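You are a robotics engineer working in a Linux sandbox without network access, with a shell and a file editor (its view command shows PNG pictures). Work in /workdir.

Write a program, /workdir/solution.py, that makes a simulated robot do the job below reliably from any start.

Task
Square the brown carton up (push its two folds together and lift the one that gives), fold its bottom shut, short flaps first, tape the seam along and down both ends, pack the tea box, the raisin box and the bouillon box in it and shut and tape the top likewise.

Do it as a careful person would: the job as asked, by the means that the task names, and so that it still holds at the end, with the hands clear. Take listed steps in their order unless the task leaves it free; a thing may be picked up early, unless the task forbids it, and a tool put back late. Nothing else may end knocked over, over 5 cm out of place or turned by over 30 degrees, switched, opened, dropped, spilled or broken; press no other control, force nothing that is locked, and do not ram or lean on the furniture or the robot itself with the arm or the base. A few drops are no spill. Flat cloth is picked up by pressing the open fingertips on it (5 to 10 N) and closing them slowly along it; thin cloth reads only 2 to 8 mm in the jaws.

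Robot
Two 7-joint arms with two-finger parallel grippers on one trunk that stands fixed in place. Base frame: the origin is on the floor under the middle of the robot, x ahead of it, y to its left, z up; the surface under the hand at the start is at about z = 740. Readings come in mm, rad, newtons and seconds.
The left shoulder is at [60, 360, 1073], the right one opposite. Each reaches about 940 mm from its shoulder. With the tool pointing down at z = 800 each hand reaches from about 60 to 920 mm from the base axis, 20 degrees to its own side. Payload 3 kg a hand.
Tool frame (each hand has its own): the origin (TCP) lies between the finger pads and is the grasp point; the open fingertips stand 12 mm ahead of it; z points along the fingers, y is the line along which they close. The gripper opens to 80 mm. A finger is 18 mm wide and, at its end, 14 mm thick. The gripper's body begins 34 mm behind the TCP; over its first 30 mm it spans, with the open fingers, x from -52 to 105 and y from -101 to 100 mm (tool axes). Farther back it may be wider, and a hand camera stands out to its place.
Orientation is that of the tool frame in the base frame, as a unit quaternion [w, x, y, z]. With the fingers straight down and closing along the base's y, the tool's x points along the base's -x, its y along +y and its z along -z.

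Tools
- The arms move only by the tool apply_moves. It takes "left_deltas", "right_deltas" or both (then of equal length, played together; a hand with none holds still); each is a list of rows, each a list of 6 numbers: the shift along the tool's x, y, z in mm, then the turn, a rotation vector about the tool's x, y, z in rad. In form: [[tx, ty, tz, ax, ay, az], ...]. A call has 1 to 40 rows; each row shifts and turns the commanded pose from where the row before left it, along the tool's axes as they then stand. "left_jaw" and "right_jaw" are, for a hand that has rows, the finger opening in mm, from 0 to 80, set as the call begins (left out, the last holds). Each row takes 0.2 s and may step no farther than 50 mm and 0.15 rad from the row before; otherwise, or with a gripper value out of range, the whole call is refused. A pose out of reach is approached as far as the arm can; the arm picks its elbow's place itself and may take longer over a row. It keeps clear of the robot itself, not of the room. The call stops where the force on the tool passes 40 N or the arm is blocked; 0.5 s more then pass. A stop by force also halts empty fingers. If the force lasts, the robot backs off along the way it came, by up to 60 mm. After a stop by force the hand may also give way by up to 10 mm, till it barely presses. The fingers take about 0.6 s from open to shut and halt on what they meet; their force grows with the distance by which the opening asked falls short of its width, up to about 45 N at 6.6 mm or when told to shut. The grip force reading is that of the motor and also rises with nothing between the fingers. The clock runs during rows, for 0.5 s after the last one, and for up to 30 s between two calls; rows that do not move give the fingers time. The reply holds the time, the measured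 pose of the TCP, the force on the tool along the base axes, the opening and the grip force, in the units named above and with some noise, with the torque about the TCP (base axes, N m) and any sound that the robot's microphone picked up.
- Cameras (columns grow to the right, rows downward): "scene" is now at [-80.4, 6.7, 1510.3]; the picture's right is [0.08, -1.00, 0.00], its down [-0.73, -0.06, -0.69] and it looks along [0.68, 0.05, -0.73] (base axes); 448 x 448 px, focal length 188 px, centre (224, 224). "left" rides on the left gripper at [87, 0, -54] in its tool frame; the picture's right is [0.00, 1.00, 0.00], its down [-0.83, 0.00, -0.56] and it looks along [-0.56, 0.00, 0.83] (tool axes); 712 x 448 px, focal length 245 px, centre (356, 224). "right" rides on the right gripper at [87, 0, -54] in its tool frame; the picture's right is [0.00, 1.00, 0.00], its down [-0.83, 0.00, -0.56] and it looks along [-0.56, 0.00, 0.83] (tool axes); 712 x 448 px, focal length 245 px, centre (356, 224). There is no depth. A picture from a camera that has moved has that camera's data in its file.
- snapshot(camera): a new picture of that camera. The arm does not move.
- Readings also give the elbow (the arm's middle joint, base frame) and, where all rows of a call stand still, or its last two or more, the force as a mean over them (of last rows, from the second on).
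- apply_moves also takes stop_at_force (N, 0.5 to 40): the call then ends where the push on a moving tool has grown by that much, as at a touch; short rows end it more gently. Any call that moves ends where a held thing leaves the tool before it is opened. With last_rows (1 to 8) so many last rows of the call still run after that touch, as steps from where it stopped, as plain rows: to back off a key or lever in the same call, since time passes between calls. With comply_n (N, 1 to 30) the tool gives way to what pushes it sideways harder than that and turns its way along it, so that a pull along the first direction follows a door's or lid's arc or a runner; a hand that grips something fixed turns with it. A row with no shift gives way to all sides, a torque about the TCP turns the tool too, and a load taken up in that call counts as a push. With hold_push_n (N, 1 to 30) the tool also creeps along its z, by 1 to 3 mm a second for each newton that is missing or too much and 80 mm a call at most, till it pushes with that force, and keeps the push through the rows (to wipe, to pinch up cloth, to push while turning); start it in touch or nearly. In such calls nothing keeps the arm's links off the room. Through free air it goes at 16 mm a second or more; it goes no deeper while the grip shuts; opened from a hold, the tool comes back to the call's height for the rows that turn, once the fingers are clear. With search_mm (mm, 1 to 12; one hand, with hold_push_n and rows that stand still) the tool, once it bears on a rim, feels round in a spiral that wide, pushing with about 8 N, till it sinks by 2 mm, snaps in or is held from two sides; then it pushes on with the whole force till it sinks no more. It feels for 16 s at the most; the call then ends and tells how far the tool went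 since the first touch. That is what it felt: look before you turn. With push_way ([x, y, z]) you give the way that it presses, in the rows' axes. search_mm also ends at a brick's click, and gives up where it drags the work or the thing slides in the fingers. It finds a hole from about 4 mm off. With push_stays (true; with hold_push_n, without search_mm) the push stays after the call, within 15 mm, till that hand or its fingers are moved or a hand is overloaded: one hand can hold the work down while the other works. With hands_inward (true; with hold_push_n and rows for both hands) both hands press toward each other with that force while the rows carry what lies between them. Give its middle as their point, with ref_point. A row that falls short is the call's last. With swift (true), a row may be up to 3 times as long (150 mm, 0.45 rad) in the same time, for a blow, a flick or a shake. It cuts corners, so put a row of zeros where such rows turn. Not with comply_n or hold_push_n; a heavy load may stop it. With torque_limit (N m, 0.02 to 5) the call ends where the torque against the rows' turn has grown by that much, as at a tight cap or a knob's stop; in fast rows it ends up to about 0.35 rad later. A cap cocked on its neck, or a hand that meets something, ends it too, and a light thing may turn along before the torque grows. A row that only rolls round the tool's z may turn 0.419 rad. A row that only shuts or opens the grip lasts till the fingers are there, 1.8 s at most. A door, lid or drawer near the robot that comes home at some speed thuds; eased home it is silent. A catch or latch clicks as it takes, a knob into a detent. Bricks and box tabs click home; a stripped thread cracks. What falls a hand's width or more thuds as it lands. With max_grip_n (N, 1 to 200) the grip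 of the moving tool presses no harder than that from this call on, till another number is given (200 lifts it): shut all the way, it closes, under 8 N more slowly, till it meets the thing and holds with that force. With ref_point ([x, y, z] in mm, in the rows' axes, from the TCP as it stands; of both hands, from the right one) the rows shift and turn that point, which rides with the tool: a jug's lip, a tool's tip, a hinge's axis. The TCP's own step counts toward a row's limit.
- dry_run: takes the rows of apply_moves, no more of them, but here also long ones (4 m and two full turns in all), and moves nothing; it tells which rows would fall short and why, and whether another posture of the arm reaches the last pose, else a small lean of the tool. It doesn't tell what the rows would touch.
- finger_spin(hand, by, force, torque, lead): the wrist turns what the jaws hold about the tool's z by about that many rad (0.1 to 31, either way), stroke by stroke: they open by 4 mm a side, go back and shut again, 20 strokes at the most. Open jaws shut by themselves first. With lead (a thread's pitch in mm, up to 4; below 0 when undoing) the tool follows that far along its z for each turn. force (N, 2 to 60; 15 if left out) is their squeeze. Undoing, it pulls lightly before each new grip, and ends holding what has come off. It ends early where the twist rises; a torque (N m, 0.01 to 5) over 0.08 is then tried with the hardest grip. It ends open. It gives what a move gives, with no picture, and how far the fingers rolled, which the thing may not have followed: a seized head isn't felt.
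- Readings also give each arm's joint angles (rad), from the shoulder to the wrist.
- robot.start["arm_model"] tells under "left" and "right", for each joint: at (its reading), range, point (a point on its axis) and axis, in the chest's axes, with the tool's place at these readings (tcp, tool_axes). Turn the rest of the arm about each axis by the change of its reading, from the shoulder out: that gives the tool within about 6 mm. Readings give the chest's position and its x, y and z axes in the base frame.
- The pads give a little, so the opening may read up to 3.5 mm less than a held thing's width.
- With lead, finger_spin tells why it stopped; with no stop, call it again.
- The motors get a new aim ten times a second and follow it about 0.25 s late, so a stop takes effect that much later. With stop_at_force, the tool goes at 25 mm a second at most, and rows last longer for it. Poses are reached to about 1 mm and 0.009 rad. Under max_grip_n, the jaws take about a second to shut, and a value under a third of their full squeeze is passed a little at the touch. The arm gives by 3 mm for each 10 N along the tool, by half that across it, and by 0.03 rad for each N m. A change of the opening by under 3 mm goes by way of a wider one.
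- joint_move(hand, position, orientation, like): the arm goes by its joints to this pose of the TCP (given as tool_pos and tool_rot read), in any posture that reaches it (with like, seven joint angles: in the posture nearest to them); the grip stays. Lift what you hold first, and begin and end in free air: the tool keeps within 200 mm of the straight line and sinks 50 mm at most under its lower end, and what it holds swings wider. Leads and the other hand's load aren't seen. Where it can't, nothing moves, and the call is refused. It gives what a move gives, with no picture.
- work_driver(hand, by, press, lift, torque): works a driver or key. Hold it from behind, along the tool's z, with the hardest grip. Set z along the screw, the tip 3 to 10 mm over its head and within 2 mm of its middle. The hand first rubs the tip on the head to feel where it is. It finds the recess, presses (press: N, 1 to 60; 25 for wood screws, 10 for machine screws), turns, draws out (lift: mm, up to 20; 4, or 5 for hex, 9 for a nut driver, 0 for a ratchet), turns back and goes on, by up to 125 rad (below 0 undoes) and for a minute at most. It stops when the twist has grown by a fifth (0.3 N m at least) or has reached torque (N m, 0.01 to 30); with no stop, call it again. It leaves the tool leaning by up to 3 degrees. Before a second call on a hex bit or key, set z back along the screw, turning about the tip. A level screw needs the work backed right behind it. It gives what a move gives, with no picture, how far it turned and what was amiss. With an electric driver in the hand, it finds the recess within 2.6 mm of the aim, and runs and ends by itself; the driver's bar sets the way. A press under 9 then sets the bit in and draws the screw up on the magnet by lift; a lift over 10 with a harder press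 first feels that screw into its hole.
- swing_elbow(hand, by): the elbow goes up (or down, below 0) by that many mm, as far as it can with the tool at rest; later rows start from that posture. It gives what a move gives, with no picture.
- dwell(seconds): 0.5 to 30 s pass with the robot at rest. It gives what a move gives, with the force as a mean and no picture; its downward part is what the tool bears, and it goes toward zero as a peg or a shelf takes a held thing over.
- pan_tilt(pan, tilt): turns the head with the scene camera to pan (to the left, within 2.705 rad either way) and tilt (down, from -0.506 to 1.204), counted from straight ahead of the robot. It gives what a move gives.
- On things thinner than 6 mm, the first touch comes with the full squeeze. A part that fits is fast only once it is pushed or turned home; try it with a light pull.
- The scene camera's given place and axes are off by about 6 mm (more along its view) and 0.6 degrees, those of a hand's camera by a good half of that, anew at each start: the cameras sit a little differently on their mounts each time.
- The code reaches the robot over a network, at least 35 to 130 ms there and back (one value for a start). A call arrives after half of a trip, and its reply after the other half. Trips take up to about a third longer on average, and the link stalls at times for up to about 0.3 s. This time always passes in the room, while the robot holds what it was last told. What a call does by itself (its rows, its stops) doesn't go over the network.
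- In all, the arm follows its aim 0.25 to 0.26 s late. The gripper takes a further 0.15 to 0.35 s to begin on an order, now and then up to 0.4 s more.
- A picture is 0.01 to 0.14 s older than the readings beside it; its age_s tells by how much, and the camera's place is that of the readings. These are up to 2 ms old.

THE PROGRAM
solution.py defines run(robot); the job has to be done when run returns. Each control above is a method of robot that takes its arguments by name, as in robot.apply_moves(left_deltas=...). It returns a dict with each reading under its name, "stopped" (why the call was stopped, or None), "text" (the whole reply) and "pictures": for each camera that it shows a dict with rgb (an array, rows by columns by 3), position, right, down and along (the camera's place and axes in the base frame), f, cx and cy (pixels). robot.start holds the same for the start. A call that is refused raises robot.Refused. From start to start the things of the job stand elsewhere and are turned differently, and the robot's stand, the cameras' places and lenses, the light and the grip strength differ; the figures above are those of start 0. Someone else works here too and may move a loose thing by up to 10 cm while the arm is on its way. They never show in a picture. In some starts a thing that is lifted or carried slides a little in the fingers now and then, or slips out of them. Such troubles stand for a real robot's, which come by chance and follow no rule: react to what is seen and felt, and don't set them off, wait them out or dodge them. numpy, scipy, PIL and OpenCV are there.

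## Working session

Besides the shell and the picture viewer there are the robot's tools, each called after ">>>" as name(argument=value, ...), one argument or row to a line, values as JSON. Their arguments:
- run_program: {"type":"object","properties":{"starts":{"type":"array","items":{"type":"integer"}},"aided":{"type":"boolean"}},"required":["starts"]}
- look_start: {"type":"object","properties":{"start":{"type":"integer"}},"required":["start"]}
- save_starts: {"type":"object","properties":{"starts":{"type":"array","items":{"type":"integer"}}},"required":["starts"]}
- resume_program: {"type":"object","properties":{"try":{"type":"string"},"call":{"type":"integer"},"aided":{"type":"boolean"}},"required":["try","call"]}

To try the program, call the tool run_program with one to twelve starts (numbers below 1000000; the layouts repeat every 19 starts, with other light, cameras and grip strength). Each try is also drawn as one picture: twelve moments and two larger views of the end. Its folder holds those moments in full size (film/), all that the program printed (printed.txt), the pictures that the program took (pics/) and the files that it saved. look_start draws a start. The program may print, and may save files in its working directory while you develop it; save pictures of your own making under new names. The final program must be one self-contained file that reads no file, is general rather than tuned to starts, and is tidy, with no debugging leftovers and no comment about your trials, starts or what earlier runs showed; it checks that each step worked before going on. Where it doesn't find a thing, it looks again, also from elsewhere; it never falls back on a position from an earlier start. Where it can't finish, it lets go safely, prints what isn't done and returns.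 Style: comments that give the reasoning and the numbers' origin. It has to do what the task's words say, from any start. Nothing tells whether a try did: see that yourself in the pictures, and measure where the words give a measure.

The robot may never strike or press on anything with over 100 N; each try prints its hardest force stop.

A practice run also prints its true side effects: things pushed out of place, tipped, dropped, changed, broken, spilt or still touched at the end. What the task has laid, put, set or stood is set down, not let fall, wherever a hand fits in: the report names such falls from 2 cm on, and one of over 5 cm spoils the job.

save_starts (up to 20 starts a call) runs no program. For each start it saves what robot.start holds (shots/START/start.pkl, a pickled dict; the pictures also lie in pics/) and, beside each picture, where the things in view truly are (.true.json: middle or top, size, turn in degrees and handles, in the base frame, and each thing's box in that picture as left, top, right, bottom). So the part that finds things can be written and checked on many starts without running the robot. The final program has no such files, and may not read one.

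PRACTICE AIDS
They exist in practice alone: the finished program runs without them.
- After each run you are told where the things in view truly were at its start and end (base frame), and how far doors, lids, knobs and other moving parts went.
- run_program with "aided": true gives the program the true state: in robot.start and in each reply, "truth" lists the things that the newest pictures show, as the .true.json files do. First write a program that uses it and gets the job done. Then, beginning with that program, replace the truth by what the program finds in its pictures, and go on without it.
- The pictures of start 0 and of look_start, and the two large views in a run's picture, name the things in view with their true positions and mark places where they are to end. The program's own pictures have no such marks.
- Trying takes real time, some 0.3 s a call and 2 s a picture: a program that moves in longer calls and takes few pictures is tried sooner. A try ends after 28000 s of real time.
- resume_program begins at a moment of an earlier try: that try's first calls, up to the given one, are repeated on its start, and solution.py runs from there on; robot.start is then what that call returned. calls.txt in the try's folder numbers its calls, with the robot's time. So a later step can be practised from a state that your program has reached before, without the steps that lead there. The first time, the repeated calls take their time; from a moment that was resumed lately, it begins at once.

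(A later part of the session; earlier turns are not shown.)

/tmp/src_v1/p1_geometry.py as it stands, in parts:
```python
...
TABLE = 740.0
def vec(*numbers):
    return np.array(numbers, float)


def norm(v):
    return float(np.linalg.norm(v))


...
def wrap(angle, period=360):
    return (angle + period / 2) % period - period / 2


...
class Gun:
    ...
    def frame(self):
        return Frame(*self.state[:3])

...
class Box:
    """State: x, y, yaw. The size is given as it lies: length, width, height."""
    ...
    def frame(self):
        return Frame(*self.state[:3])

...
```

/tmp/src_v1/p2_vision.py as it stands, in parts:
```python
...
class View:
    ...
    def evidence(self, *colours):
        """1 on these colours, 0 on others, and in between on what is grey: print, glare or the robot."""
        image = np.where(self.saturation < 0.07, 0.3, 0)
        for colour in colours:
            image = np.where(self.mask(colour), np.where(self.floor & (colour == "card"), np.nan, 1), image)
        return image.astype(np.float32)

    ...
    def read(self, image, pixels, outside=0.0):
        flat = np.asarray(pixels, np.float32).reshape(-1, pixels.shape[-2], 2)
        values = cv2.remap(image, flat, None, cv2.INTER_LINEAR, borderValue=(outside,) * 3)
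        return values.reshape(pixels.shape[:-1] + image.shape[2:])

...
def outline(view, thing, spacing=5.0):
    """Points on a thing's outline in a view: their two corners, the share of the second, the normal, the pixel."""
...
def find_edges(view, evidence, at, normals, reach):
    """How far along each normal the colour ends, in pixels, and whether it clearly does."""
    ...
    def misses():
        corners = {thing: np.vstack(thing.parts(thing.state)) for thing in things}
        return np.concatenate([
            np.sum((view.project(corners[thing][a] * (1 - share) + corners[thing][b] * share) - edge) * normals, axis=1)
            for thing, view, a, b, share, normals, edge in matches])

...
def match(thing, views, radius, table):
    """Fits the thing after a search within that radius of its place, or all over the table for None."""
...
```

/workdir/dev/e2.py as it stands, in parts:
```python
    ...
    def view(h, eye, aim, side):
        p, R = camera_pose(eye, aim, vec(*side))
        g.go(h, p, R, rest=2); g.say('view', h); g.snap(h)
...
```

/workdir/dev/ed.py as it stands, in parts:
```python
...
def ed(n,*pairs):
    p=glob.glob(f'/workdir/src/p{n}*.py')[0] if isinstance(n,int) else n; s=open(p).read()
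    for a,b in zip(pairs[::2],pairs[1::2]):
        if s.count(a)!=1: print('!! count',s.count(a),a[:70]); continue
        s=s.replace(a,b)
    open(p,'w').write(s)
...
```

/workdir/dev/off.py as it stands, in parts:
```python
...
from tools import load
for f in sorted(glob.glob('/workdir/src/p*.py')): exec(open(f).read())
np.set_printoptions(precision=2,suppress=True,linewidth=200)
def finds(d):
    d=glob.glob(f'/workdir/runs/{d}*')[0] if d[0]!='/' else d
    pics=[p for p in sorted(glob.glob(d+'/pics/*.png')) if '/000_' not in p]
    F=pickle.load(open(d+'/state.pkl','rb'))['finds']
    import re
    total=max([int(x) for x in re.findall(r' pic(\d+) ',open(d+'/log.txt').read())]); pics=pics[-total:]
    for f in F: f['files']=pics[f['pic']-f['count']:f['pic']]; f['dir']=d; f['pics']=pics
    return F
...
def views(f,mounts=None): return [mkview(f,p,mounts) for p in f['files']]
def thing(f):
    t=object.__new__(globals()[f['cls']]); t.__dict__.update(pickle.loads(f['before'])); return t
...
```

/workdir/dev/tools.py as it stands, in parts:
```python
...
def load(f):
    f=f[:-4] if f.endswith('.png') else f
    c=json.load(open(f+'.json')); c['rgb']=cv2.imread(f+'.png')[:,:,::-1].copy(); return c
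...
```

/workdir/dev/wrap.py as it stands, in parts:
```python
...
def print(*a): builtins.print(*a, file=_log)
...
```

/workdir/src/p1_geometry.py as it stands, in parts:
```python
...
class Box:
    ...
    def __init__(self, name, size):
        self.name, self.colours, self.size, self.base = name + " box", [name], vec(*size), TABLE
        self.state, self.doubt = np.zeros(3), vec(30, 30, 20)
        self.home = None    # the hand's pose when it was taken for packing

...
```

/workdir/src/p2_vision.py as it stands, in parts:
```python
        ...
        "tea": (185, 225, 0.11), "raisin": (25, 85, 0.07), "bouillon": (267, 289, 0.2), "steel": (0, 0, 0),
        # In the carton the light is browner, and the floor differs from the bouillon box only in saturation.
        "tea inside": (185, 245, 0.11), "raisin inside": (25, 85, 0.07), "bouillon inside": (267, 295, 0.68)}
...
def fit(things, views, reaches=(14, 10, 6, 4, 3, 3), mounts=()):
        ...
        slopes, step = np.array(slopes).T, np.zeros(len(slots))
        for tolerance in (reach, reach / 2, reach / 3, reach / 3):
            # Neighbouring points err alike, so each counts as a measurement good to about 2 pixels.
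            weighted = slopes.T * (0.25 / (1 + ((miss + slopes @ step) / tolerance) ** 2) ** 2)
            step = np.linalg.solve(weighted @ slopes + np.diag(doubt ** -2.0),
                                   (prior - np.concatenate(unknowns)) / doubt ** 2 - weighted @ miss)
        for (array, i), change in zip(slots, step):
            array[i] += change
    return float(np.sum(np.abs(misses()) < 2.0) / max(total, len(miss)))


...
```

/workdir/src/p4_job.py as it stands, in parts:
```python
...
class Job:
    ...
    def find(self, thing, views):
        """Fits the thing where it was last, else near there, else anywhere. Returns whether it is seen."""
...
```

View /workdir/pics/m.png

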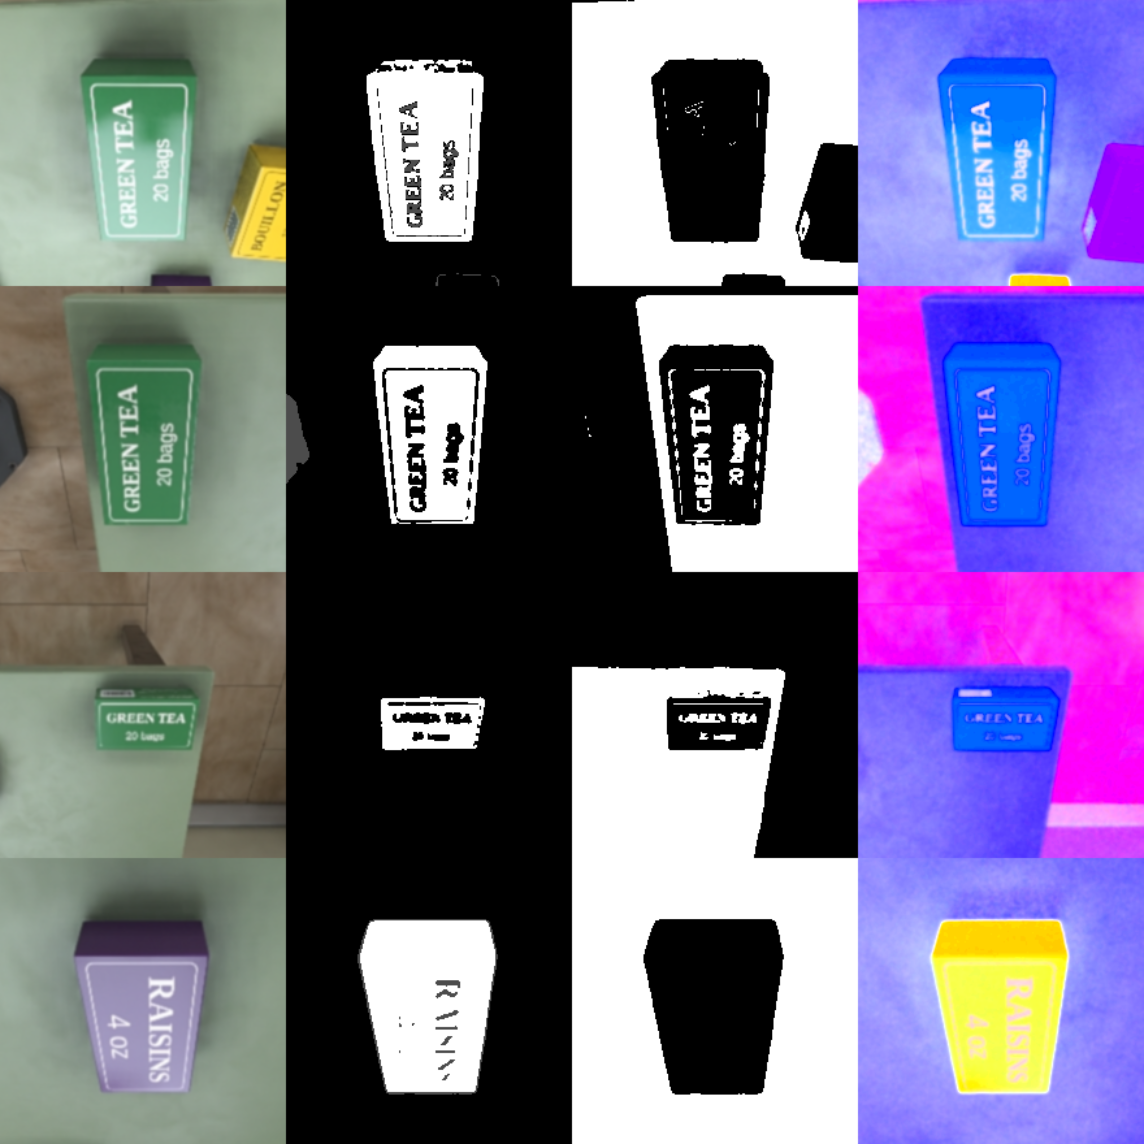

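```bash
cd /workdir && cat > /tmp/a.py <<'E'
exec(open('/workdir/dev/off.py').read())
F=finds('102_start303')
print(F[10]['mounts'],F[10]['truth'],F[6]['truth'])
ims=[]
for i in (6,7,10,8):
    f=F[i]; v=views(f)[-1]; t=thing(f); tb=object.__new__(Table); tb.__dict__.update(f['table'])
    q=match(t,[v],0,tb)
    a,b,s,n,at=outline(v,t); off,ok=find_edges(v,v.evidence(*t.colours),at,n,6)
    print(i,q,t.state,t.size,v.focal,v.centre,v.eye)
    for e in np.unique(a*100+b):
        m=(a*100+b)==e; print('   edge',e,n[m][0],m.sum(),ok[m].mean().round(2),off[m].round(1)[::3])
    c=at.mean(axis=0).astype(int)
    x0=int(np.clip(c[0]-90,0,712-180)); y0=int(np.clip(c[1]-90,0,448-180))
    im=cv2.resize(np.clip(v.rgb,0,255).astype(np.uint8)[y0:y0+180,x0:x0+180,::-1],None,fx=3,fy=3,interpolation=cv2.INTER_CUBIC)
    for p in at: cv2.circle(im,(int((p[0]-x0+.5)*3),int((p[1]-y0+.5)*3)),1,(0,0,255),-1)
    ims.append(im)
cv2.imwrite('/workdir/pics/m.png',np.vstack([np.hstack(ims[:2]),np.hstack(ims[2:])]))
E
python3 /tmp/a.py
```

```text
{'left': array([ 4.41, -1.43, -1.24,  0.05,  0.41,  0.19]), 'right': array([-4.59, -1.08, -3.26,  0.15,  0.13, -0.32])} {'brown carton': {'name': 'brown carton', 'centre': [727.0, -218.0, 742.0], 'size': [210.0, 101.0, 4.0], 'yaw': -88.0, 'tilt': 0, 'foot_top_z': [740.0, 743.0], 'n': 36}, 'tea box': {'name': 'tea box', 'centre': [626.0, 323.0, 760.0], 'size': [105.0, 56.0, 40.0], 'yaw': 90.0, 'tilt': 0, 'foot_top_z': [740.0, 780.0], 'n': 36}, 'brown carton inside': {'name': 'brown carton inside', 'top': [682.0, -220.0, 818.0], 'size': [198.0, 138.0], 'yaw': -88.0, 'n': 36}, 'raisin box': {'name': 'raisin box', 'centre': [834.0, 49.0, 755.0], 'size': [85.0, 54.0, 30.0], 'yaw': -6.0, 'tilt': 0, 'foot_top_z': [740.0, 770.0], 'n': 36}, 'bouillon box':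 {'name': 'bouillon box', 'centre': [683.0, 253.0, 756.0], 'size': [75.0, 45.0, 32.0], 'yaw': 90.0, 'tilt': 0, 'foot_top_z': [740.0, 772.0], 'n': 36}, 'brown carton back bottom flap': {'name': 'brown carton back bottom flap', 'centre': [644.0, -372.0, 751.0], 'handles': [[616.0, -407.0, 751.0]], 'moves': 'turns', 'axis': [0.04, -1.0, 0.0], 'pivot': [682.0, -370.0, 751.0], 'now': 0.0, 'shut_open': [90.0, 0.0], 'n': 36}, 'brown carton back wall': {'name': 'brown carton back wall', 'centre': [733.0, -368.0, 751.0], 'moves': 'turns', 'axis': [-1.0, -0.04, 0.0], 'pivot': [737.0, -473.0, 749.0], 'now': 178.0, 'shut_open': [90.0, 0.0], 'n': 36}, 'brown carton front bottom flap': {'name': 'brown carton front bottom flap', 'centre': [638.0, -222.0, 742.0], 'handles': [[607.0, -189.0, 742.0]], 'moves': 'turns', 'axis': [-0.04, 1.0, 0.0], 'pivot': [676.0, -220.0, 742.0], 'now': 0.0, 'shut_open': [90.0, 0.0], 'n': 34}, 'brown carton left bottom flap': {'name': 'brown carton left bottom flap', 'centre': [641.0, -191.0, 748.0], 'handles': [[612.0, -217.0, 749.0]], 'moves': 'turns', 'axis': [0.04, -1.0, 0.03], 'pivot': [679.0, -190.0, 748.0], 'now': 0.0, 'shut_open': [90.0, 0.0], 'n': 36}, 'brown carton back top flap': {'name': 'brown carton back top flap', 'centre': [822.0, -364.0, 751.0], 'handles': [[852.0, -363.0, 751.0]], 'moves': 'turns', 'axis': [-0.04, 1.0, 0.0], 'pivot': [784.0, -366.0, 751.0], 'now': 0.0, 'shut_open': [90.0, 0.0], 'n': 36}, 'brown carton left wall': {'name': 'brown carton left wall', 'centre': [726.0, -188.0, 748.0], 'moves': 'turns', 'axis': [-1.0, -0.04, 0.0], 'pivot': [729.0, -263.0, 749.0], 'now': 2.0, 'shut_open': [90.0, 0.0], 'n': 36}, 'brown carton front top flap': {'name': 'brown carton front top flap', 'centre': [816.0, -214.0, 742.0], 'handles': [[845.0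, -213.0, 742.0]], 'moves': 'turns', 'axis': [0.04, -1.0, 0.0], 'pivot': [778.0, -216.0, 742.0], 'now': 0.0, 'shut_open': [90.0, 0.0], 'n': 36}, 'brown carton left top flap': {'name': 'brown carton left top flap', 'centre': [811.0, -185.0, 748.0], 'handles': [[840.0, -183.0, 748.0]], 'moves': 'turns', 'axis': [-0.04, 1.0, -0.03], 'pivot': [772.0, -186.0, 748.0], 'now': 0.0, 'shut_open': [90.0, 0.0], 'n': 36}, 'red tape gun': {'name': 'red tape gun', 'centre': [832.0, -638.0, 769.0], 'size': [307.0, 125.0, 58.0], 'yaw': 31.0, 'tilt': 0, 'foot_top_z': [740.0, 798.0], 'handles': [[760.0, -700.0, 769.0]], 'n': 36}, 'brown carton right bottom flap': {'name': 'brown carton right bottom flap', 'centre': [649.0, -401.0, 744.0], 'handles': [[619.0, -379.0, 744.0]], 'moves': 'turns', 'axis': [-0.04, 1.0, -0.03], 'pivot': [688.0, -400.0, 744.0], 'now': -0.0, 'shut_open': [90.0, 0.0], 'n': 36}, 'brown carton right wall': {'name': 'brown carton right wall', 'centre': [734.0, -398.0, 744.0], 'moves': 'turns', 'axis': [-1.0, -0.04, 0.0], 'pivot': [731.0, -323.0, 743.0], 'now': 2.0, 'shut_open': [90.0, 0.0], 'n': 36}, 'brown carton right top flap': {'name': 'brown carton right top flap', 'centre': [819.0, -395.0, 744.0], 'handles': [[849.0, -393.0, 744.0]], 'moves': 'turns', 'axis': [0.04, -1.0, 0.03], 'pivot': [781.0, -396.0, 744.0], 'now': -0.0, 'shut_open': [90.0, 0.0], 'n': 36}} {'brown carton': {'name': 'brown carton', 'centre': [727.0, -218.0, 742.0], 'size': [210.0, 101.0, 4.0], 'yaw': -88.0, 'tilt': 0, 'foot_top_z': [740.0, 743.0], 'n': 20}, 'tea box': {'name': 'tea box', 'centre': [626.0, 323.0, 760.0], 'size': [105.0, 56.0, 40.0], 'yaw': 90.0, 'tilt': 0, 'foot_top_z': [740.0, 780.0], 'n': 20}, 'brown carton inside': {'name': 'brown carton inside', 'top': [682.0, -220.0, 818.0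], 'size': [198.0, 138.0], 'yaw': -88.0, 'n': 20}, 'raisin box': {'name': 'raisin box', 'centre': [834.0, 49.0, 755.0], 'size': [85.0, 54.0, 30.0], 'yaw': -6.0, 'tilt': 0, 'foot_top_z': [740.0, 770.0], 'n': 20}, 'bouillon box': {'name': 'bouillon box', 'centre': [707.0, 115.0, 756.0], 'size': [75.0, 45.0, 32.0], 'yaw': 171.0, 'tilt': 0, 'foot_top_z': [740.0, 772.0], 'n': 20}, 'brown carton back bottom flap': {'name': 'brown carton back bottom flap', 'centre': [644.0, -372.0, 751.0], 'handles': [[616.0, -407.0, 751.0]], 'moves': 'turns', 'axis': [0.04, -1.0, 0.0], 'pivot': [682.0, -370.0, 751.0], 'now': 0.0, 'shut_open': [90.0, 0.0], 'n': 20}, 'brown carton back wall': {'name': 'brown carton back wall', 'centre': [733.0, -368.0, 751.0], 'moves': 'turns', 'axis': [-1.0, -0.04, 0.0], 'pivot': [737.0, -473.0, 749.0], 'now': 178.0, 'shut_open': [90.0, 0.0], 'n': 20}, 'brown carton front bottom flap': {'name': 'brown carton front bottom flap', 'centre': [638.0, -222.0, 742.0], 'handles': [[607.0, -189.0, 742.0]], 'moves': 'turns', 'axis': [-0.04, 1.0, 0.0], 'pivot': [676.0, -220.0, 742.0], 'now': 0.0, 'shut_open': [90.0, 0.0], 'n': 20}, 'brown carton left bottom flap': {'name': 'brown carton left bottom flap', 'centre': [641.0, -191.0, 748.0], 'handles': [[612.0, -217.0, 749.0]], 'moves': 'turns', 'axis': [0.04, -1.0, 0.03], 'pivot': [679.0, -190.0, 748.0], 'now': 0.0, 'shut_open': [90.0, 0.0], 'n': 20}, 'brown carton back top flap': {'name': 'brown carton back top flap', 'centre': [822.0, -364.0, 751.0], 'handles': [[852.0, -363.0, 751.0]], 'moves': 'turns', 'axis': [-0.04, 1.0, 0.0], 'pivot': [784.0, -366.0, 751.0], 'now': 0.0, 'shut_open': [90.0, 0.0], 'n': 20}, 'brown carton left wall': {'name': 'brown carton left wall', 'centre': [726.0, -188.0, 748.0], 'moves': 'turns',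 'axis': [-1.0, -0.04, 0.0], 'pivot': [729.0, -263.0, 749.0], 'now': 2.0, 'shut_open': [90.0, 0.0], 'n': 20}, 'brown carton front top flap': {'name': 'brown carton front top flap', 'centre': [816.0, -214.0, 742.0], 'handles': [[845.0, -213.0, 742.0]], 'moves': 'turns', 'axis': [0.04, -1.0, 0.0], 'pivot': [778.0, -216.0, 742.0], 'now': 0.0, 'shut_open': [90.0, 0.0], 'n': 20}, 'brown carton left top flap': {'name': 'brown carton left top flap', 'centre': [811.0, -185.0, 748.0], 'handles': [[840.0, -183.0, 748.0]], 'moves': 'turns', 'axis': [-0.04, 1.0, -0.03], 'pivot': [772.0, -186.0, 748.0], 'now': 0.0, 'shut_open': [90.0, 0.0], 'n': 15}, 'red tape gun': {'name': 'red tape gun', 'centre': [832.0, -638.0, 769.0], 'size': [307.0, 125.0, 58.0], 'yaw': 31.0, 'tilt': 0, 'foot_top_z': [740.0, 798.0], 'handles': [[760.0, -700.0, 769.0]], 'n': 20}, 'brown carton right bottom flap': {'name': 'brown carton right bottom flap', 'centre': [649.0, -401.0, 744.0], 'handles': [[619.0, -379.0, 744.0]], 'moves': 'turns', 'axis': [-0.04, 1.0, -0.03], 'pivot': [688.0, -400.0, 744.0], 'now': -0.0, 'shut_open': [90.0, 0.0], 'n': 20}, 'brown carton right wall': {'name': 'brown carton right wall', 'centre': [734.0, -398.0, 744.0], 'moves': 'turns', 'axis': [-1.0, -0.04, 0.0], 'pivot': [731.0, -323.0, 743.0], 'now': 2.0, 'shut_open': [90.0, 0.0], 'n': 20}, 'brown carton right top flap': {'name': 'brown carton right top flap', 'centre': [819.0, -395.0, 744.0], 'handles': [[849.0, -393.0, 744.0]], 'moves': 'turns', 'axis': [0.04, -1.0, 0.03], 'pivot': [781.0, -396.0, 744.0], 'now': -0.0, 'shut_open': [90.0, 0.0], 'n': 20}}
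6 0.5348837209302325 [626.45 321.38  89.67] [105.  56.  40.] 244.9 [355.5 223.5] [624.4 408.1 937.8]
   edge 103 [0. 1.] 13 1.0 [-2.5 -4.4 -4.5 -6.5 -2.6]
   edge 307 [-0.99  0.11] 26 0.96 [-7.2  0.  -0.2  0.  -0.  -0.  -0.  -0.3 -0.2]
   edge 405 [ 0.86 -0.51] 3 1.0 [-1.5]
   edge 501 [1.   0.09] 26 0.96 [-2.4 -3.3 -3.  -3.3 -3.1 -2.8 -2.5 -2.5 -2.4]
   edge 604 [ 0. -1.] 15 1.0 [ 0.3 -0.  -0.   0.3  0.4]
   edge 706 [-0.83 -0.56] 3 1.0 [-1.1]
7 0.54 [636.98 323.74  90.85] [105.  56.  40.] 244.9 [355.5 223.5] [ 503.4  279.6 1093. ]
   edge 103 [-1.    0.04] 8 0.75 [-6.8  0.4 -0.9]
   edge 206 [-0.02 -1.  ] 15 1.0 [-0.6  0.  -1.9 -0.1 -0.1]
   edge 302 [-1.  -0.1] 2 1.0 [-1.]
   edge 501 [0.02 1.  ] 15 1.0 [-5.9 -6.1 -6.4 -6.6 -6.8]
   edge 607 [ 0.81 -0.58] 2 1.0 [1.6]
   edge 705 [0.99 0.14] 8 0.88 [-2.8 -2.7 -1.6]
10 0.5393258426966292 [836.89  47.56 173.9 ] [85. 54. 30.] 244.9 [355.5 223.5] [732.9  58.5 892.3]
   edge 103 [0. 1.] 14 1.0 [-2.3 -2.5 -2.7 -2.8 -3.6]
   edge 307 [-0.98  0.2 ] 22 1.0 [-2.7 -2.7 -3.5 -3.7 -3.5 -3.6 -3.6 -3.3]
   edge 405 [ 0.98 -0.21] 6 1.0 [0.5 0.4]
   edge 501 [0.99 0.15] 22 1.0 [-0.9 -0.7 -0.3 -0.3 -0.2 -0.1 -0.3 -0.7]
   edge 604 [ 0. -1.] 19 1.0 [-1.6 -0.4 -0.1 -0.   0.1  0.1  0.2]
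   edge 706 [-0.96 -0.28] 6 1.0 [-3.2 -3. ]
8 0.9538461538461539 [708.15 114.31 171.24] [75. 45. 32.] 244.9 [355.5 223.5] [622.3 131.5 927.6]
   edge 103 [0.01 1.  ] 11 0.91 [-2.1 -1.8 -1.8 -1. ]
   edge 307 [-0.99  0.12] 18 1.0 [-1.  -0.7 -0.7 -0.7 -0.6 -0.7]
   edge 405 [ 0.97 -0.23] 3 1.0 [-0.8]
   edge 501 [1.   0.04] 18 1.0 [ 0.1 -0.6 -0.8 -0.7 -0.7 -0.8]
   edge 604 [-0.01 -1.  ] 12 1.0 [-0.2  0.3  0.2  0.4]
   edge 706 [-0.9  -0.44] 3 1.0 [-0.9]
```

View /workdir/pics/m.png

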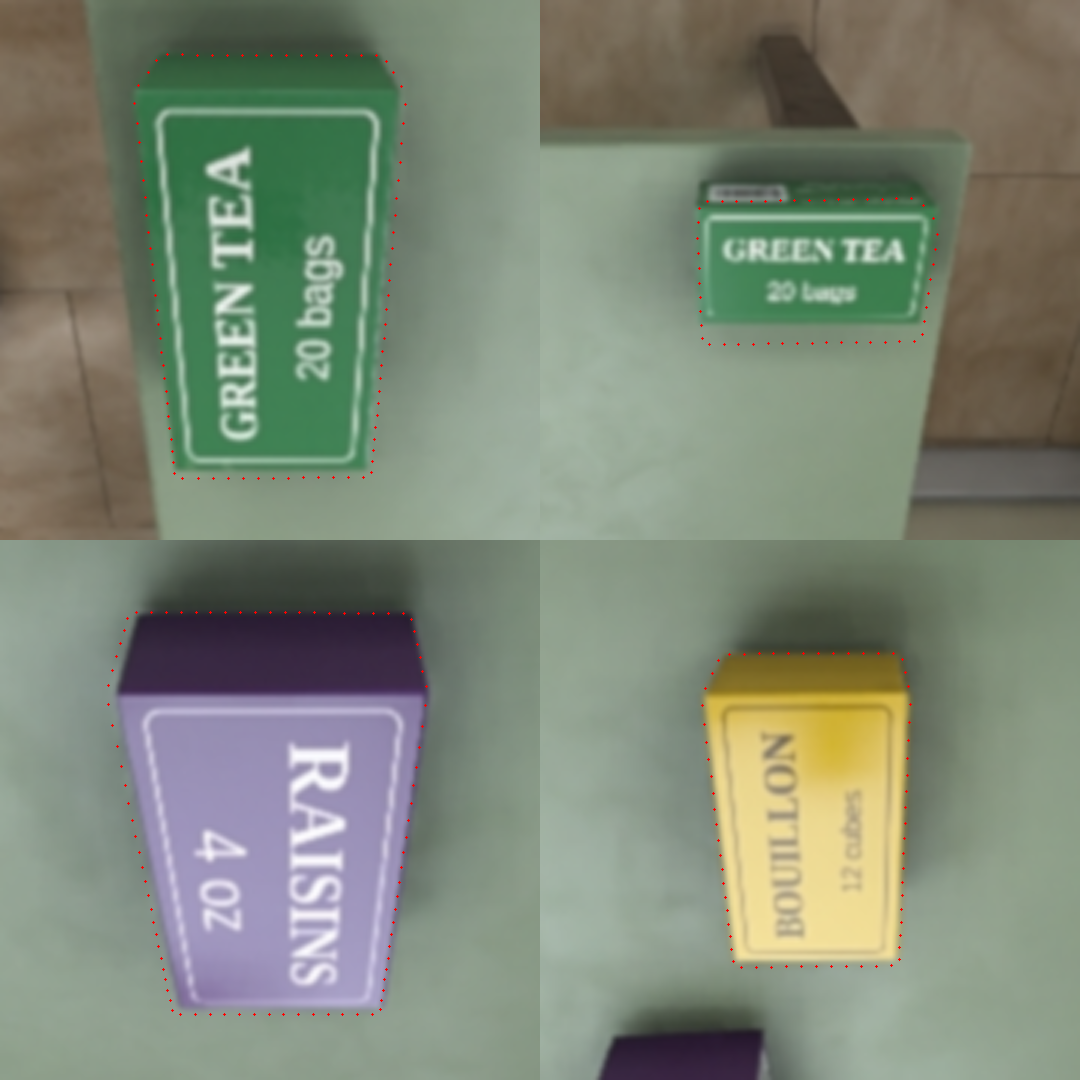

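```bash
cd /workdir && nproc && cat dev/ed.py && cat dev/wrap.py | head -120; ls runs | cut -d_ -f1 | uniq -c | awk '$1>=6{printf "%s:%s ",$2,$1}'
```

```text
2
import glob
def ed(n,*pairs):
    p=glob.glob(f'/workdir/src/p{n}*.py')[0] if isinstance(n,int) else n; s=open(p).read()
    for a,b in zip(pairs[::2],pairs[1::2]):
        if s.count(a)!=1: print('!! count',s.count(a),a[:70]); continue
        s=s.replace(a,b)
    open(p,'w').write(s)
def method(n,name,text):
    """replace a whole def (method or function) by text"""
    import re
    p=glob.glob(f'/workdir/src/p{n}*.py')[0]; L=open(p).read().split('\n')
    i=[k for k,l in enumerate(L) if re.match(rf'( {{4}})?def {name}\(',l)]
    if len(i)!=1: print('!! def',name,len(i)); return
    i=i[0]; ind=len(L[i])-len(L[i].lstrip()); j=i+1
    while j<len(L) and (not L[j].strip() or len(L[j])-len(L[j].lstrip())>ind): j+=1
    while not L[j-1].strip(): j-=1
    L[i:j]=text.strip('\n').split('\n') if text.strip() else []; open(p,'w').write('\n'.join(L))


# ================= DEV HARNESS =================
import builtins, pickle, base64, sys, time, traceback, json
np.set_printoptions(precision=1, suppress=True, linewidth=200)
_log = open("log.txt", "w", buffering=1)
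def print(*a): builtins.print(*a, file=_log)
def iv(v): return "(" + ",".join(str(int(round(x))) for x in v) + ")"
class Proxy:
    def __init__(s, robot, n):
        s.r, s.n, s.start, s.Refused, s.T, s.last, s.t, s.pics = robot, n, robot.start, robot.Refused, {}, {}, 0, 0
    def truth(s, r):
        t = r.get("truth"); o = ""
        for e in (t["things"] if isinstance(t, dict) else t) if t else []:
            k = e["name"]; s.T[k] = dict(e, n=s.n)
            if "now" in e: v = "".join(w[0] for w in k.split()[2:]).upper().replace("BF", "b").replace("TF", "t") + f"={round(e['now'])} "; key = round(e["now"] / 3)
            elif k not in ("brown carton inside",):
                c = e.get('centre', e.get('top'))
                v = f"{k.split()[-1 if 'box' not in k else 0]}{iv(c)}y{e.get('yaw', 0):.0f}{'t%s' % e['tilt'] if e.get('tilt') else ''} "; key = v
            else: continue
            if s.last.get(k) != key and not k.endswith(("back wall", "right wall")): o += v
            s.last[k] = key
        return o
    def __getattr__(s, name):
        f = getattr(s.r, name)
        def call(**a):
            r = f(**a); s.n += 1; JOINTS[s.n] = {k: v for k, v in r.items() if k.endswith(("angles", "elbow", "_pos", "_rot"))}; s.t = r.get("time", s.t); tr = s.truth(r)
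            fr = [x for x in traceback.extract_stack()[:-1] if x.name not in ("call", "move", "go", "shift", "grip", "<listcomp>", "look", "carry", "roll")][-1]
            o = f" #{s.n} {s.t:.0f}s {fr.name}"
            if name == "snapshot":
                s.pics += 1; o += f" pic{s.pics} {a['camera']}"
            for h in SIDES:
                F = r.get(h + "_wrist_force")
                if F is not None and (h + "_deltas" in a or norm(F) > 4.5):
                    o += f" {h[0].upper()}{iv(r[h + '_tool_pos'])}" + (f"F{iv(F)}" if norm(F) > 1.8 else "") + f"w{r[h + '_width']:.0f}"
            if name == "joint_move": o += f" {a['hand']} {r[a['hand'] + '_joint angles']}"
            if r.get("heard"): o += f" heard={r['heard']}"
            if r.get("stopped"): o += " TOUCH" if "as much as was asked" in r["stopped"] else " STOP " + r["stopped"][:200]
            ex = [l for l in r.get("text", "").split("\n") if l and l != "taken" and not any(l.startswith(k) for k in ("stops so far", "time:", "left_", "right_", "chest", "head pan", "left joints allow", "right joints allow", "heard", "stopped")) and "as much as was asked" not in l]
            print(o + (" | " + tr if tr else "") + (" >> " + " / ".join(ex)[:300] if ex else ""))
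            return r
        return call
def draw(v, things):
    im = np.clip(v.rgb, 0, 255).astype(np.uint8)[:, :, ::-1].copy()
    for t in things:
        for p in outline(v, t)[4]: cv2.circle(im, (int(round(p[0] * 4)), int(round(p[1] * 4))), 4, (255, 0, 255), -1, cv2.LINE_AA, 2)
    return im
def versus(t):
    T = PX.T
    try:
        if t.name == "carton":
            if t.state[3] > 170:
                e = T["brown carton"]; c, yaw = vec(*e["centre"]) + 75 * heading(e["yaw"]), e["yaw"]
            else:
                e = T["brown carton left wall"]; L, R = vec(*e["centre"]), vec(*T["brown carton right wall"]["centre"]); c = (L + R) / 2; yaw = T["brown carton"]["yaw"]
                if T["brown carton right wall"]["n"] < PX.n - 2: return ""
        else:
            e = T["red tape gun" if "gun" in t.name else t.name]; c, yaw = vec(*e["centre"]), e["yaw"]
        return " err(%.1f %.1f %.1f)" % (*(t.state[:2] - c[:2]), wrap(t.state[2] - yaw, 180))
    except KeyError: return ""
_fit, _find, _q = fit, Job.find, []
def fit(*a, **k):
    q = _fit(*a, **k); _q.append(round(q, 2)); return q
def find(self, thing, views, *a, **k):
    del _q[:]; before = pickle.dumps({k: v for k, v in thing.__dict__.items()}); ok = _find(self, thing, views, *a, **k)
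    print(f"  FIND#{PX.n} {thing.name} {'ok' if ok else 'NO'} q{_q} {iv(thing.state)}{getattr(thing, 'roll', '') or ''}{versus(thing)}")
    cv2.imwrite(f"f{PX.n:03d}_{thing.name.split()[0]}.jpg", np.hstack([draw(v, [thing]) for v in views[-2:]]), [1, 80])
    FINDS.append(dict(n=PX.n, pic=PX.pics, count=len(views), cls=type(thing).__name__, before=before, after=thing.state.copy(), truth=dict(PX.T), mounts={h: m.copy() for h, m in self.rig.mounts.items()}, casts=self.rig.casts, table=self.table.__dict__))
    return ok
Job.find = find
_after = after
ERR = []
_move = Rig.move
def move(self, legs, *a, **k):
    r = _move(self, legs, *a, **k)
    if not r and legs:
        for h, p in legs[-1].items():
            if norm(self.force(h)) < 1.5: e = row(p, self.pose(h)); ERR.append((norm(e[:3]), math.degrees(norm(e[3:]))))
    return r
Rig.move = move
FINDS = []; JOINTS = {}
def freeze(o):
    if type(o).__name__ in ("Job", "Rig", "Frame", "Gun", "Box", "Carton", "Table"):
        return ("@", type(o).__name__, {k: freeze(v) for k, v in o.__dict__.items() if k not in ("robot", "reply")})
    if isinstance(o, list): return [freeze(v) for v in o]
    return o
def thaw(o):
    if isinstance(o, tuple) and len(o) == 3 and isinstance(o[0], str) and o[0] == "@":
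        x = object.__new__(globals()[o[1]]); x.__dict__.update({k: thaw(v) for k, v in o[2].items()}); return x
    if isinstance(o, list): return [thaw(v) for v in o]
    return o
def run(robot):
    global PX
    first, states = 0, {}
    if RESUME:
        first, n, st = min((pickle.loads(base64.b64decode(r)) for r in RESUME), key=lambda e: sum(norm((thaw(e[2]).rig.aim[h][0] - robot.start[h + "_tool_pos"])[:2]) for h in SIDES)); PX = Proxy(robot, n); job = Job(PX); old = thaw(st)
        job.rig.__dict__.update(old.__dict__.pop("rig").__dict__); job.__dict__.update(old.__dict__)
    else:
        PX = Proxy(robot, 0); job = Job(PX)
    PX.truth(robot.start); STEPS = job.steps()
    try:
        for k in range(first, len(STEPS) + 1):
            states[k] = pickle.dumps((k, PX.n, freeze(job)))
            if k > LAST or k == len(STEPS): break
            print(f"== {k} {STEPS[k][0]} (call {PX.n}, {PX.t:.0f}s) corner", PX.T.get("brown carton left wall", {}).get("now"))
            job.attempt(*STEPS[k])
            if k == 0: print("  CAL", job.table.__dict__, *[m for m in job.rig.mounts.values()], *[t.name[:4] + versus(t) for t in [job.carton, job.gun] + job.boxes])
        EXTRA(job)
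        print(f"== END ok {PX.t:.0f}s"); builtins.print("ok")
    except Exception as e:
        print(f"== FAIL in {k}: {e!r}"[:300]); builtins.print("FAIL", k, repr(e)[:150])
        if not isinstance(e, Trouble): print(traceback.format_exc()[-900:])
        for c in ("scene", "left", "right"): PX.snapshot(camera=c)
    print("ERR", np.percentile(ERR, (50, 90, 100), axis=0).T.round(2).tolist() if ERR else "")
    pickle.dump(dict(states=states, finds=FINDS, joints=JOINTS), open("state.pkl", "wb"))
def EXTRA(job): pass
Box.home = None
Box.base = TABLE
046:6 048:6 052:6 057:6 063:9 070:9 082:10 090:10 095:10 096:10 102:12 
```

```bash
cd /workdir && rm -rf /tmp/src_v2 && cp -r src /tmp/src_v2 && cat > /tmp/e.py <<'E'
import sys; sys.path.insert(0,'/workdir/dev')
from ed import *
ed(2,'''    return float(np.sum(np.abs(misses()) < 2.0) / max(total, len(miss)))
''','''    # An edge may be off by 2 pixels or, from close by, by the 3 mm to which the camera's place is known.
    allowed = [np.full(len(a), max(2, 3 * view.focal / norm(thing.frame().origin + (TABLE + 30) * Z - view.eye)))
               for thing, view, a, *_ in matches]
    return float(np.sum(np.abs(misses()) < np.concatenate(allowed)) / max(total, len(miss)))
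''',
'''        # In the carton the light''','''        # In shade the tea box takes on the table's hue, but it stays much deeper in colour.
        "shaded tea": (225, 245, 0.36),
        # In the carton the light''')
ed(1,'''        self.name, self.colours, self.size, self.base = name + " box", [name], vec(*size), TABLE
''','''        self.name, self.size, self.base = name + " box", vec(*size), TABLE
        self.colours = [name, "shaded tea"] if name == "tea" else [name]
''')
E
python3 /tmp/e.py; cat > dev/regress.py <<'E'
# regress.py srcdir out runs... : replays the recorded finds of boxes and gun
import sys,glob,pickle,time,os; sys.path.insert(0,'/workdir/dev')
os.environ['OMP_NUM_THREADS']='1'
exec(open('/workdir/dev/off.py').read().replace("'/workdir/src/p*.py'",repr(sys.argv[1]+'/p*.py')))
cv2.setNumThreads(1)
out={}
_m=match; Q=[]
def match(*a):
    q=_m(*a); Q.append(round(q,2)); return q
for r in sys.argv[3:]:
  for d in sorted(glob.glob(f'/workdir/runs/{r}*')):
    try: F=finds(d)
    except Exception as e: continue
    for i,f in enumerate(F):
        if f['cls']=='Carton' or f['count']>2: continue
        t=thing(f); j=object.__new__(Job); j.table=object.__new__(Table); j.table.__dict__.update(f['table'])
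        if f['cls']=='Box':
            n=Box(t.name[:-4],t.size); t.colours=n.colours; t.__dict__.setdefault('home',None); t.__dict__.setdefault('base',TABLE)
        del Q[:]; ok=j.find(t,views(f))
        e=f['truth'].get('red tape gun' if 'gun' in t.name else t.name)
        err=None if not e or e['n']<f['n']-1 else np.array([*(t.state[:2]-e['centre'][:2]),wrap(t.state[2]-e['yaw'],180),e['tilt']])
        out[d.split('/')[-1],f['n']]=(t.name,ok,Q[:],t.state,getattr(t,'size',getattr(t,'roll',0)),err)
pickle.dump(out,open(sys.argv[2],'wb'))
E
(time python3 dev/regress.py /tmp/src_v2 /tmp/old.pkl 102 090 082 070) 2>&1 | tail -4 &
(time python3 dev/regress.py /workdir/src /tmp/new.pkl 102 090 082 070) 2>&1 | tail -4; wait
cat > /tmp/c.py <<'E'
import pickle,numpy as np
np.set_printoptions(precision=1,suppress=True,linewidth=200)
A,B=(pickle.load(open(f'/tmp/{n}.pkl','rb')) for n in('old','new'))
print(len(A))
for name in('tea box','raisin box','bouillon box','tape gun'):
    for D in(A,B):
        q=[max(v[2]) for v in D.values() if v[0]==name and v[1]]; e=[np.hypot(*v[5][:2]) for v in D.values() if v[0]==name and v[1] and v[5] is not None and not v[5][3]]
        print(name,len(q),np.percentile(q,(0,3,10,50))*100,np.percentile(e,(50,90,100)))
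for k in A:
    a,b=A[k],B[k]
    if a[1]!=b[1] or np.any(a[4]!=b[4]) or np.linalg.norm(a[3]-b[3])>3 or (b[1] and max(b[2])<0.7): print(k,a[0],'\n   ',a[1],a[2][:7],*a[3:],'\n   ',b[1],b[2][:7],*b[3:])
E
python3 /tmp/c.py
```

```text
real	5m30.803s
user	4m56.456s
sys	0m13.577s

real	6m2.922s
user	5m34.315s
sys	0m13.272s
715
tea box 134 [57.  70.  74.3 92. ] [1.3 3.2 9.5]
tea box 135 [ 78.  94.  99. 100.] [1.1 1.9 2.9]
raisin box 153 [60. 72. 83. 97.] [1.3 2.  3.3]
raisin box 160 [ 77.   82.8  92.  100. ] [1.3 2.1 3.4]
bouillon box 138 [ 66.   84.   96.7 100. ] [1.1 1.9 2.5]
bouillon box 138 [ 66.  84.  97. 100.] [1.1 1.9 2.5]
tape gun 275 [ 67.  77.  81. 100.] [  1.    1.9 176.8]
tape gun 275 [ 67.   79.2  83.  100. ] [  1.    1.9 176.8]
('102_start300', 40) raisin box 
    False [0.11, 0.0, 0.11, 0.53, 0.4, 0.53, 0.53] [650.3 312.8  90. ] [85. 54. 30.] [-29.7  51.8 -23.    0. ] 
    True [0.14, 0.0, 0.14, 0.77, 0.4, 0.77] [680.  260.9 113. ] [85. 54. 30.] [ 0.  -0.1 -0.   0. ]
('102_start301', 129) tape gun 
    True [0.0, 0.0, 0.0, 0.0, 0.0, 0.0, 0.0] [ 952.3 -136.   181.8  -31.5] -90 None 
    True [0.0, 0.0, 0.0, 0.0, 0.0, 0.0, 0.0] [ 952.3 -136.   181.8  -31.5] -90 None
('102_start301', 131) tape gun 
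    True [0.67, 0.15, 0.33, 0.67, 0.66, 0.17, 0.67] [ 951.  -133.4  177.2  -32.7] -90 None 
    True [0.67, 0.15, 0.33, 0.67, 0.66, 0.17, 0.67] [ 951.  -133.4  177.2  -32.7] -90 None
('102_start302', 40) tea box 
    True [0.76] [568.5 286.4  90. ] [105.  56.  40.] [-1.5 -6.6 -0.   0. ] 
    True [0.94] [568.3 294.8  90. ] [105.  56.  40.] [-1.7  1.8 -0.   0. ]
('102_start303', 20) tea box 
    False [0.53, 0.42, 0.53, 0.53, 0.41, 0.53, 0.53] [624.8 322.1  90. ] [105.  56.  40.] [-1.2 -0.9  0.   0. ] 
    True [1.0] [626.4 321.7  89.8] [105.  56.  40.] [ 0.4 -1.3 -0.2  0. ]
('102_start303', 23) tea box 
    True [0.54, 0.8, 0.54, 0.48, 0.8, 0.48, 0.48] [627.3 325.4  89.3] [105.  40.  56.] [ 1.3  2.4 -0.7  0. ] 
    True [0.88] [626.9 322.8  89.9] [105.  56.  40.] [ 0.9 -0.2 -0.1  0. ]
('102_start303', 36) raisin box 
    False [0.54, 0.29, 0.54, 0.53, 0.29, 0.53, 0.54] [833.9  49.2 173.6] [85. 54. 30.] [-0.1  0.2 -0.4  0. ] 
    True [1.0] [836.9  47.6 173.9] [85. 54. 30.] [ 2.9 -1.4 -0.1  0. ]
('102_start303', 41) raisin box 
    False [0.53, 0.32, 0.53, 0.53, 0.31, 0.53, 0.53] [834.3  50.3 172.9] [85. 54. 30.] [ 0.3  1.3 -1.1  0. ] 
    True [1.0] [836.9  47.6 173.9] [85. 54. 30.] [ 2.9 -1.4 -0.1  0. ]
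('102_start303', 46) raisin box 
    False [0.54, 0.32, 0.54, 0.54, 0.32, 0.54, 0.54] [834.1  50.7 173.1] [85. 54. 30.] [ 0.1  1.7 -0.9  0. ] 
    True [1.0] [837.3  49.5 174.4] [85. 54. 30.] [3.3 0.5 0.4 0. ]
('102_start303', 51) raisin box 
    False [0.52, 0.3, 0.52, 0.52, 0.13, 0.52, 0.52] [834.1  50.5 172.8] [85. 54. 30.] [ 0.1  1.5 -1.2  0. ] 
    True [0.99] [836.8  47.  173.9] [85. 54. 30.] [ 2.8 -2.  -0.1  0. ]
('102_start303', 56) raisin box 
    False [0.53, 0.32, 0.53, 0.53, 0.29, 0.53, 0.53] [834.   50.7 172.6] [85. 54. 30.] [ 0.   1.7 -1.4  0. ] 
    True [0.99] [837.   49.6 174.4] [85. 54. 30.] [3.  0.6 0.4 0. ]
('102_start303', 61) raisin box 
    False [0.53, 0.3, 0.53, 0.53, 0.29, 0.53, 0.53] [834.   50.4 172.8] [85. 54. 30.] [-0.   1.4 -1.2  0. ] 
    True [1.0] [837.   49.6 174.3] [85. 54. 30.] [3.  0.6 0.3 0. ]
('102_start303', 234) tea box 
    True [0.45, 0.8, 0.45, 0.43, 0.79, 0.43, 0.4] [626.  318.3  90. ] [105.  56.  40.] [ 0.  -4.7 -0.   0. ] 
    True [0.51, 1.0] [626.  323.3  90. ] [105.  56.  40.] [-0.   0.3  0.   0. ]
('102_start304', 194) tea box 
    True [0.8] [577.4 339.8  90.1] [105.  56.  40.] [ 1.4 -1.2  0.1  0. ] 
    True [0.99] [577.6 343.   89.7] [105.  56.  40.] [ 1.6  2.  -0.3  0. ]
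('090_start105', 31) tea box 
    True [0.51, 0.45, 0.51, 0.45, 0.41, 0.45, 0.58] [574.5 272.7  91.2] [105.  56.  40.] [-0.5 -8.3  1.2  0. ] 
    True [0.95] [574.  281.8  90.2] [105.  56.  40.] [-1.   0.8  0.2  0. ]
('082_start104', 11) tea box 
    True [0.76] [599.  -43.6 195.2] [105.  56.  40.] [9.  1.4 0.2 0. ] 
    True [1.0] [590.8 -45.8 195.2] [105.  56.  40.] [ 0.8 -0.8  0.2  0. ]
('082_start106', 22) tea box 
    True [0.74, 0.39, 0.74, 0.74, 0.41, 0.74, 0.74] [729.4 236.5 203.3] [105.  56.  40.] [6.4 2.5 0.3 0. ] 
    True [1.0] [723.  233.7 203.3] [105.  56.  40.] [-0.  -0.3  0.3  0. ]
('082_start106', 31) tea box 
    True [0.75, 0.43, 0.75, 0.7, 0.41, 0.7, 0.75] [621.4 312.8  90.4] [105.  56.  40.] [ 0.4 -4.2  0.4  0. ] 
    True [0.98] [621.4 316.9  90.5] [105.  56.  40.] [ 0.4 -0.1  0.5  0. ]
('082_start113', 20) tea box 
    True [0.7, 0.37, 0.7, 0.71, 0.37, 0.71, 0.71] [671.3  25.1 177.6] [105.  56.  40.] [ 8.3 -1.9 -0.4  0. ] 
    True [1.0] [662.4  25.2 177.3] [105.  56.  40.] [-0.6 -1.8 -0.7  0. ]
('082_start113', 29) tea box 
    True [0.76] [619.9 331.3  90.1] [105.  56.  40.] [-2.1 -7.7  0.1  0. ] 
    True [1.0] [620.  337.9  89.9] [105.  56.  40.] [-2.  -1.1 -0.1  0. ]
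('082_start113', 227) tea box 
    True [0.78] [620.2 334.6  89.9] [105.  56.  40.] [-1.8 -4.4 -0.1  0. ] 
    True [1.0] [620.2 338.1  89.7] [105.  56.  40.] [-1.8 -0.9 -0.3  0. ]
('070_start59', 11) tea box 
    True [0.72, 0.22, 0.72, 0.71, 0.36, 0.71, 0.71] [628.4 148.9 184.4] [105.  56.  40.] [9.4 1.9 0.4 0. ] 
    True [1.0] [618.6 148.1 184.5] [105.  56.  40.] [-0.4  1.1  0.5  0. ]
('070_start59', 20) tea box 
    True [0.76] [570.6 392.9  89.6] [105.  56.  40.] [ 0.6 -6.1 -0.4  0. ] 
    True [1.0] [570.6 399.9  89.8] [105.  56.  40.] [ 0.6  0.9 -0.2  0. ]
('070_start59', 212) tea box 
    True [0.78] [570.4 394.9  89.6] [105.  56.  40.] [ 0.4 -4.1 -0.4  0. ] 
    True [1.0] [570.4 399.5  89.7] [105.  56.  40.] [ 0.4  0.5 -0.3  0. ]
('070_start85', 22) bouillon box 
    True [0.66, 0.44, 0.66, 0.66, 0.2, 0.66, 0.66] [753.8 132.  164.3] [75. 45. 32.] [-0.2 -0.   0.3  0. ] 
    True [0.66, 0.48, 0.66, 0.66, 0.35, 0.66, 0.66] [753.8 132.  164.3] [75. 45. 32.] [-0.2 -0.   0.3  0. ]
```

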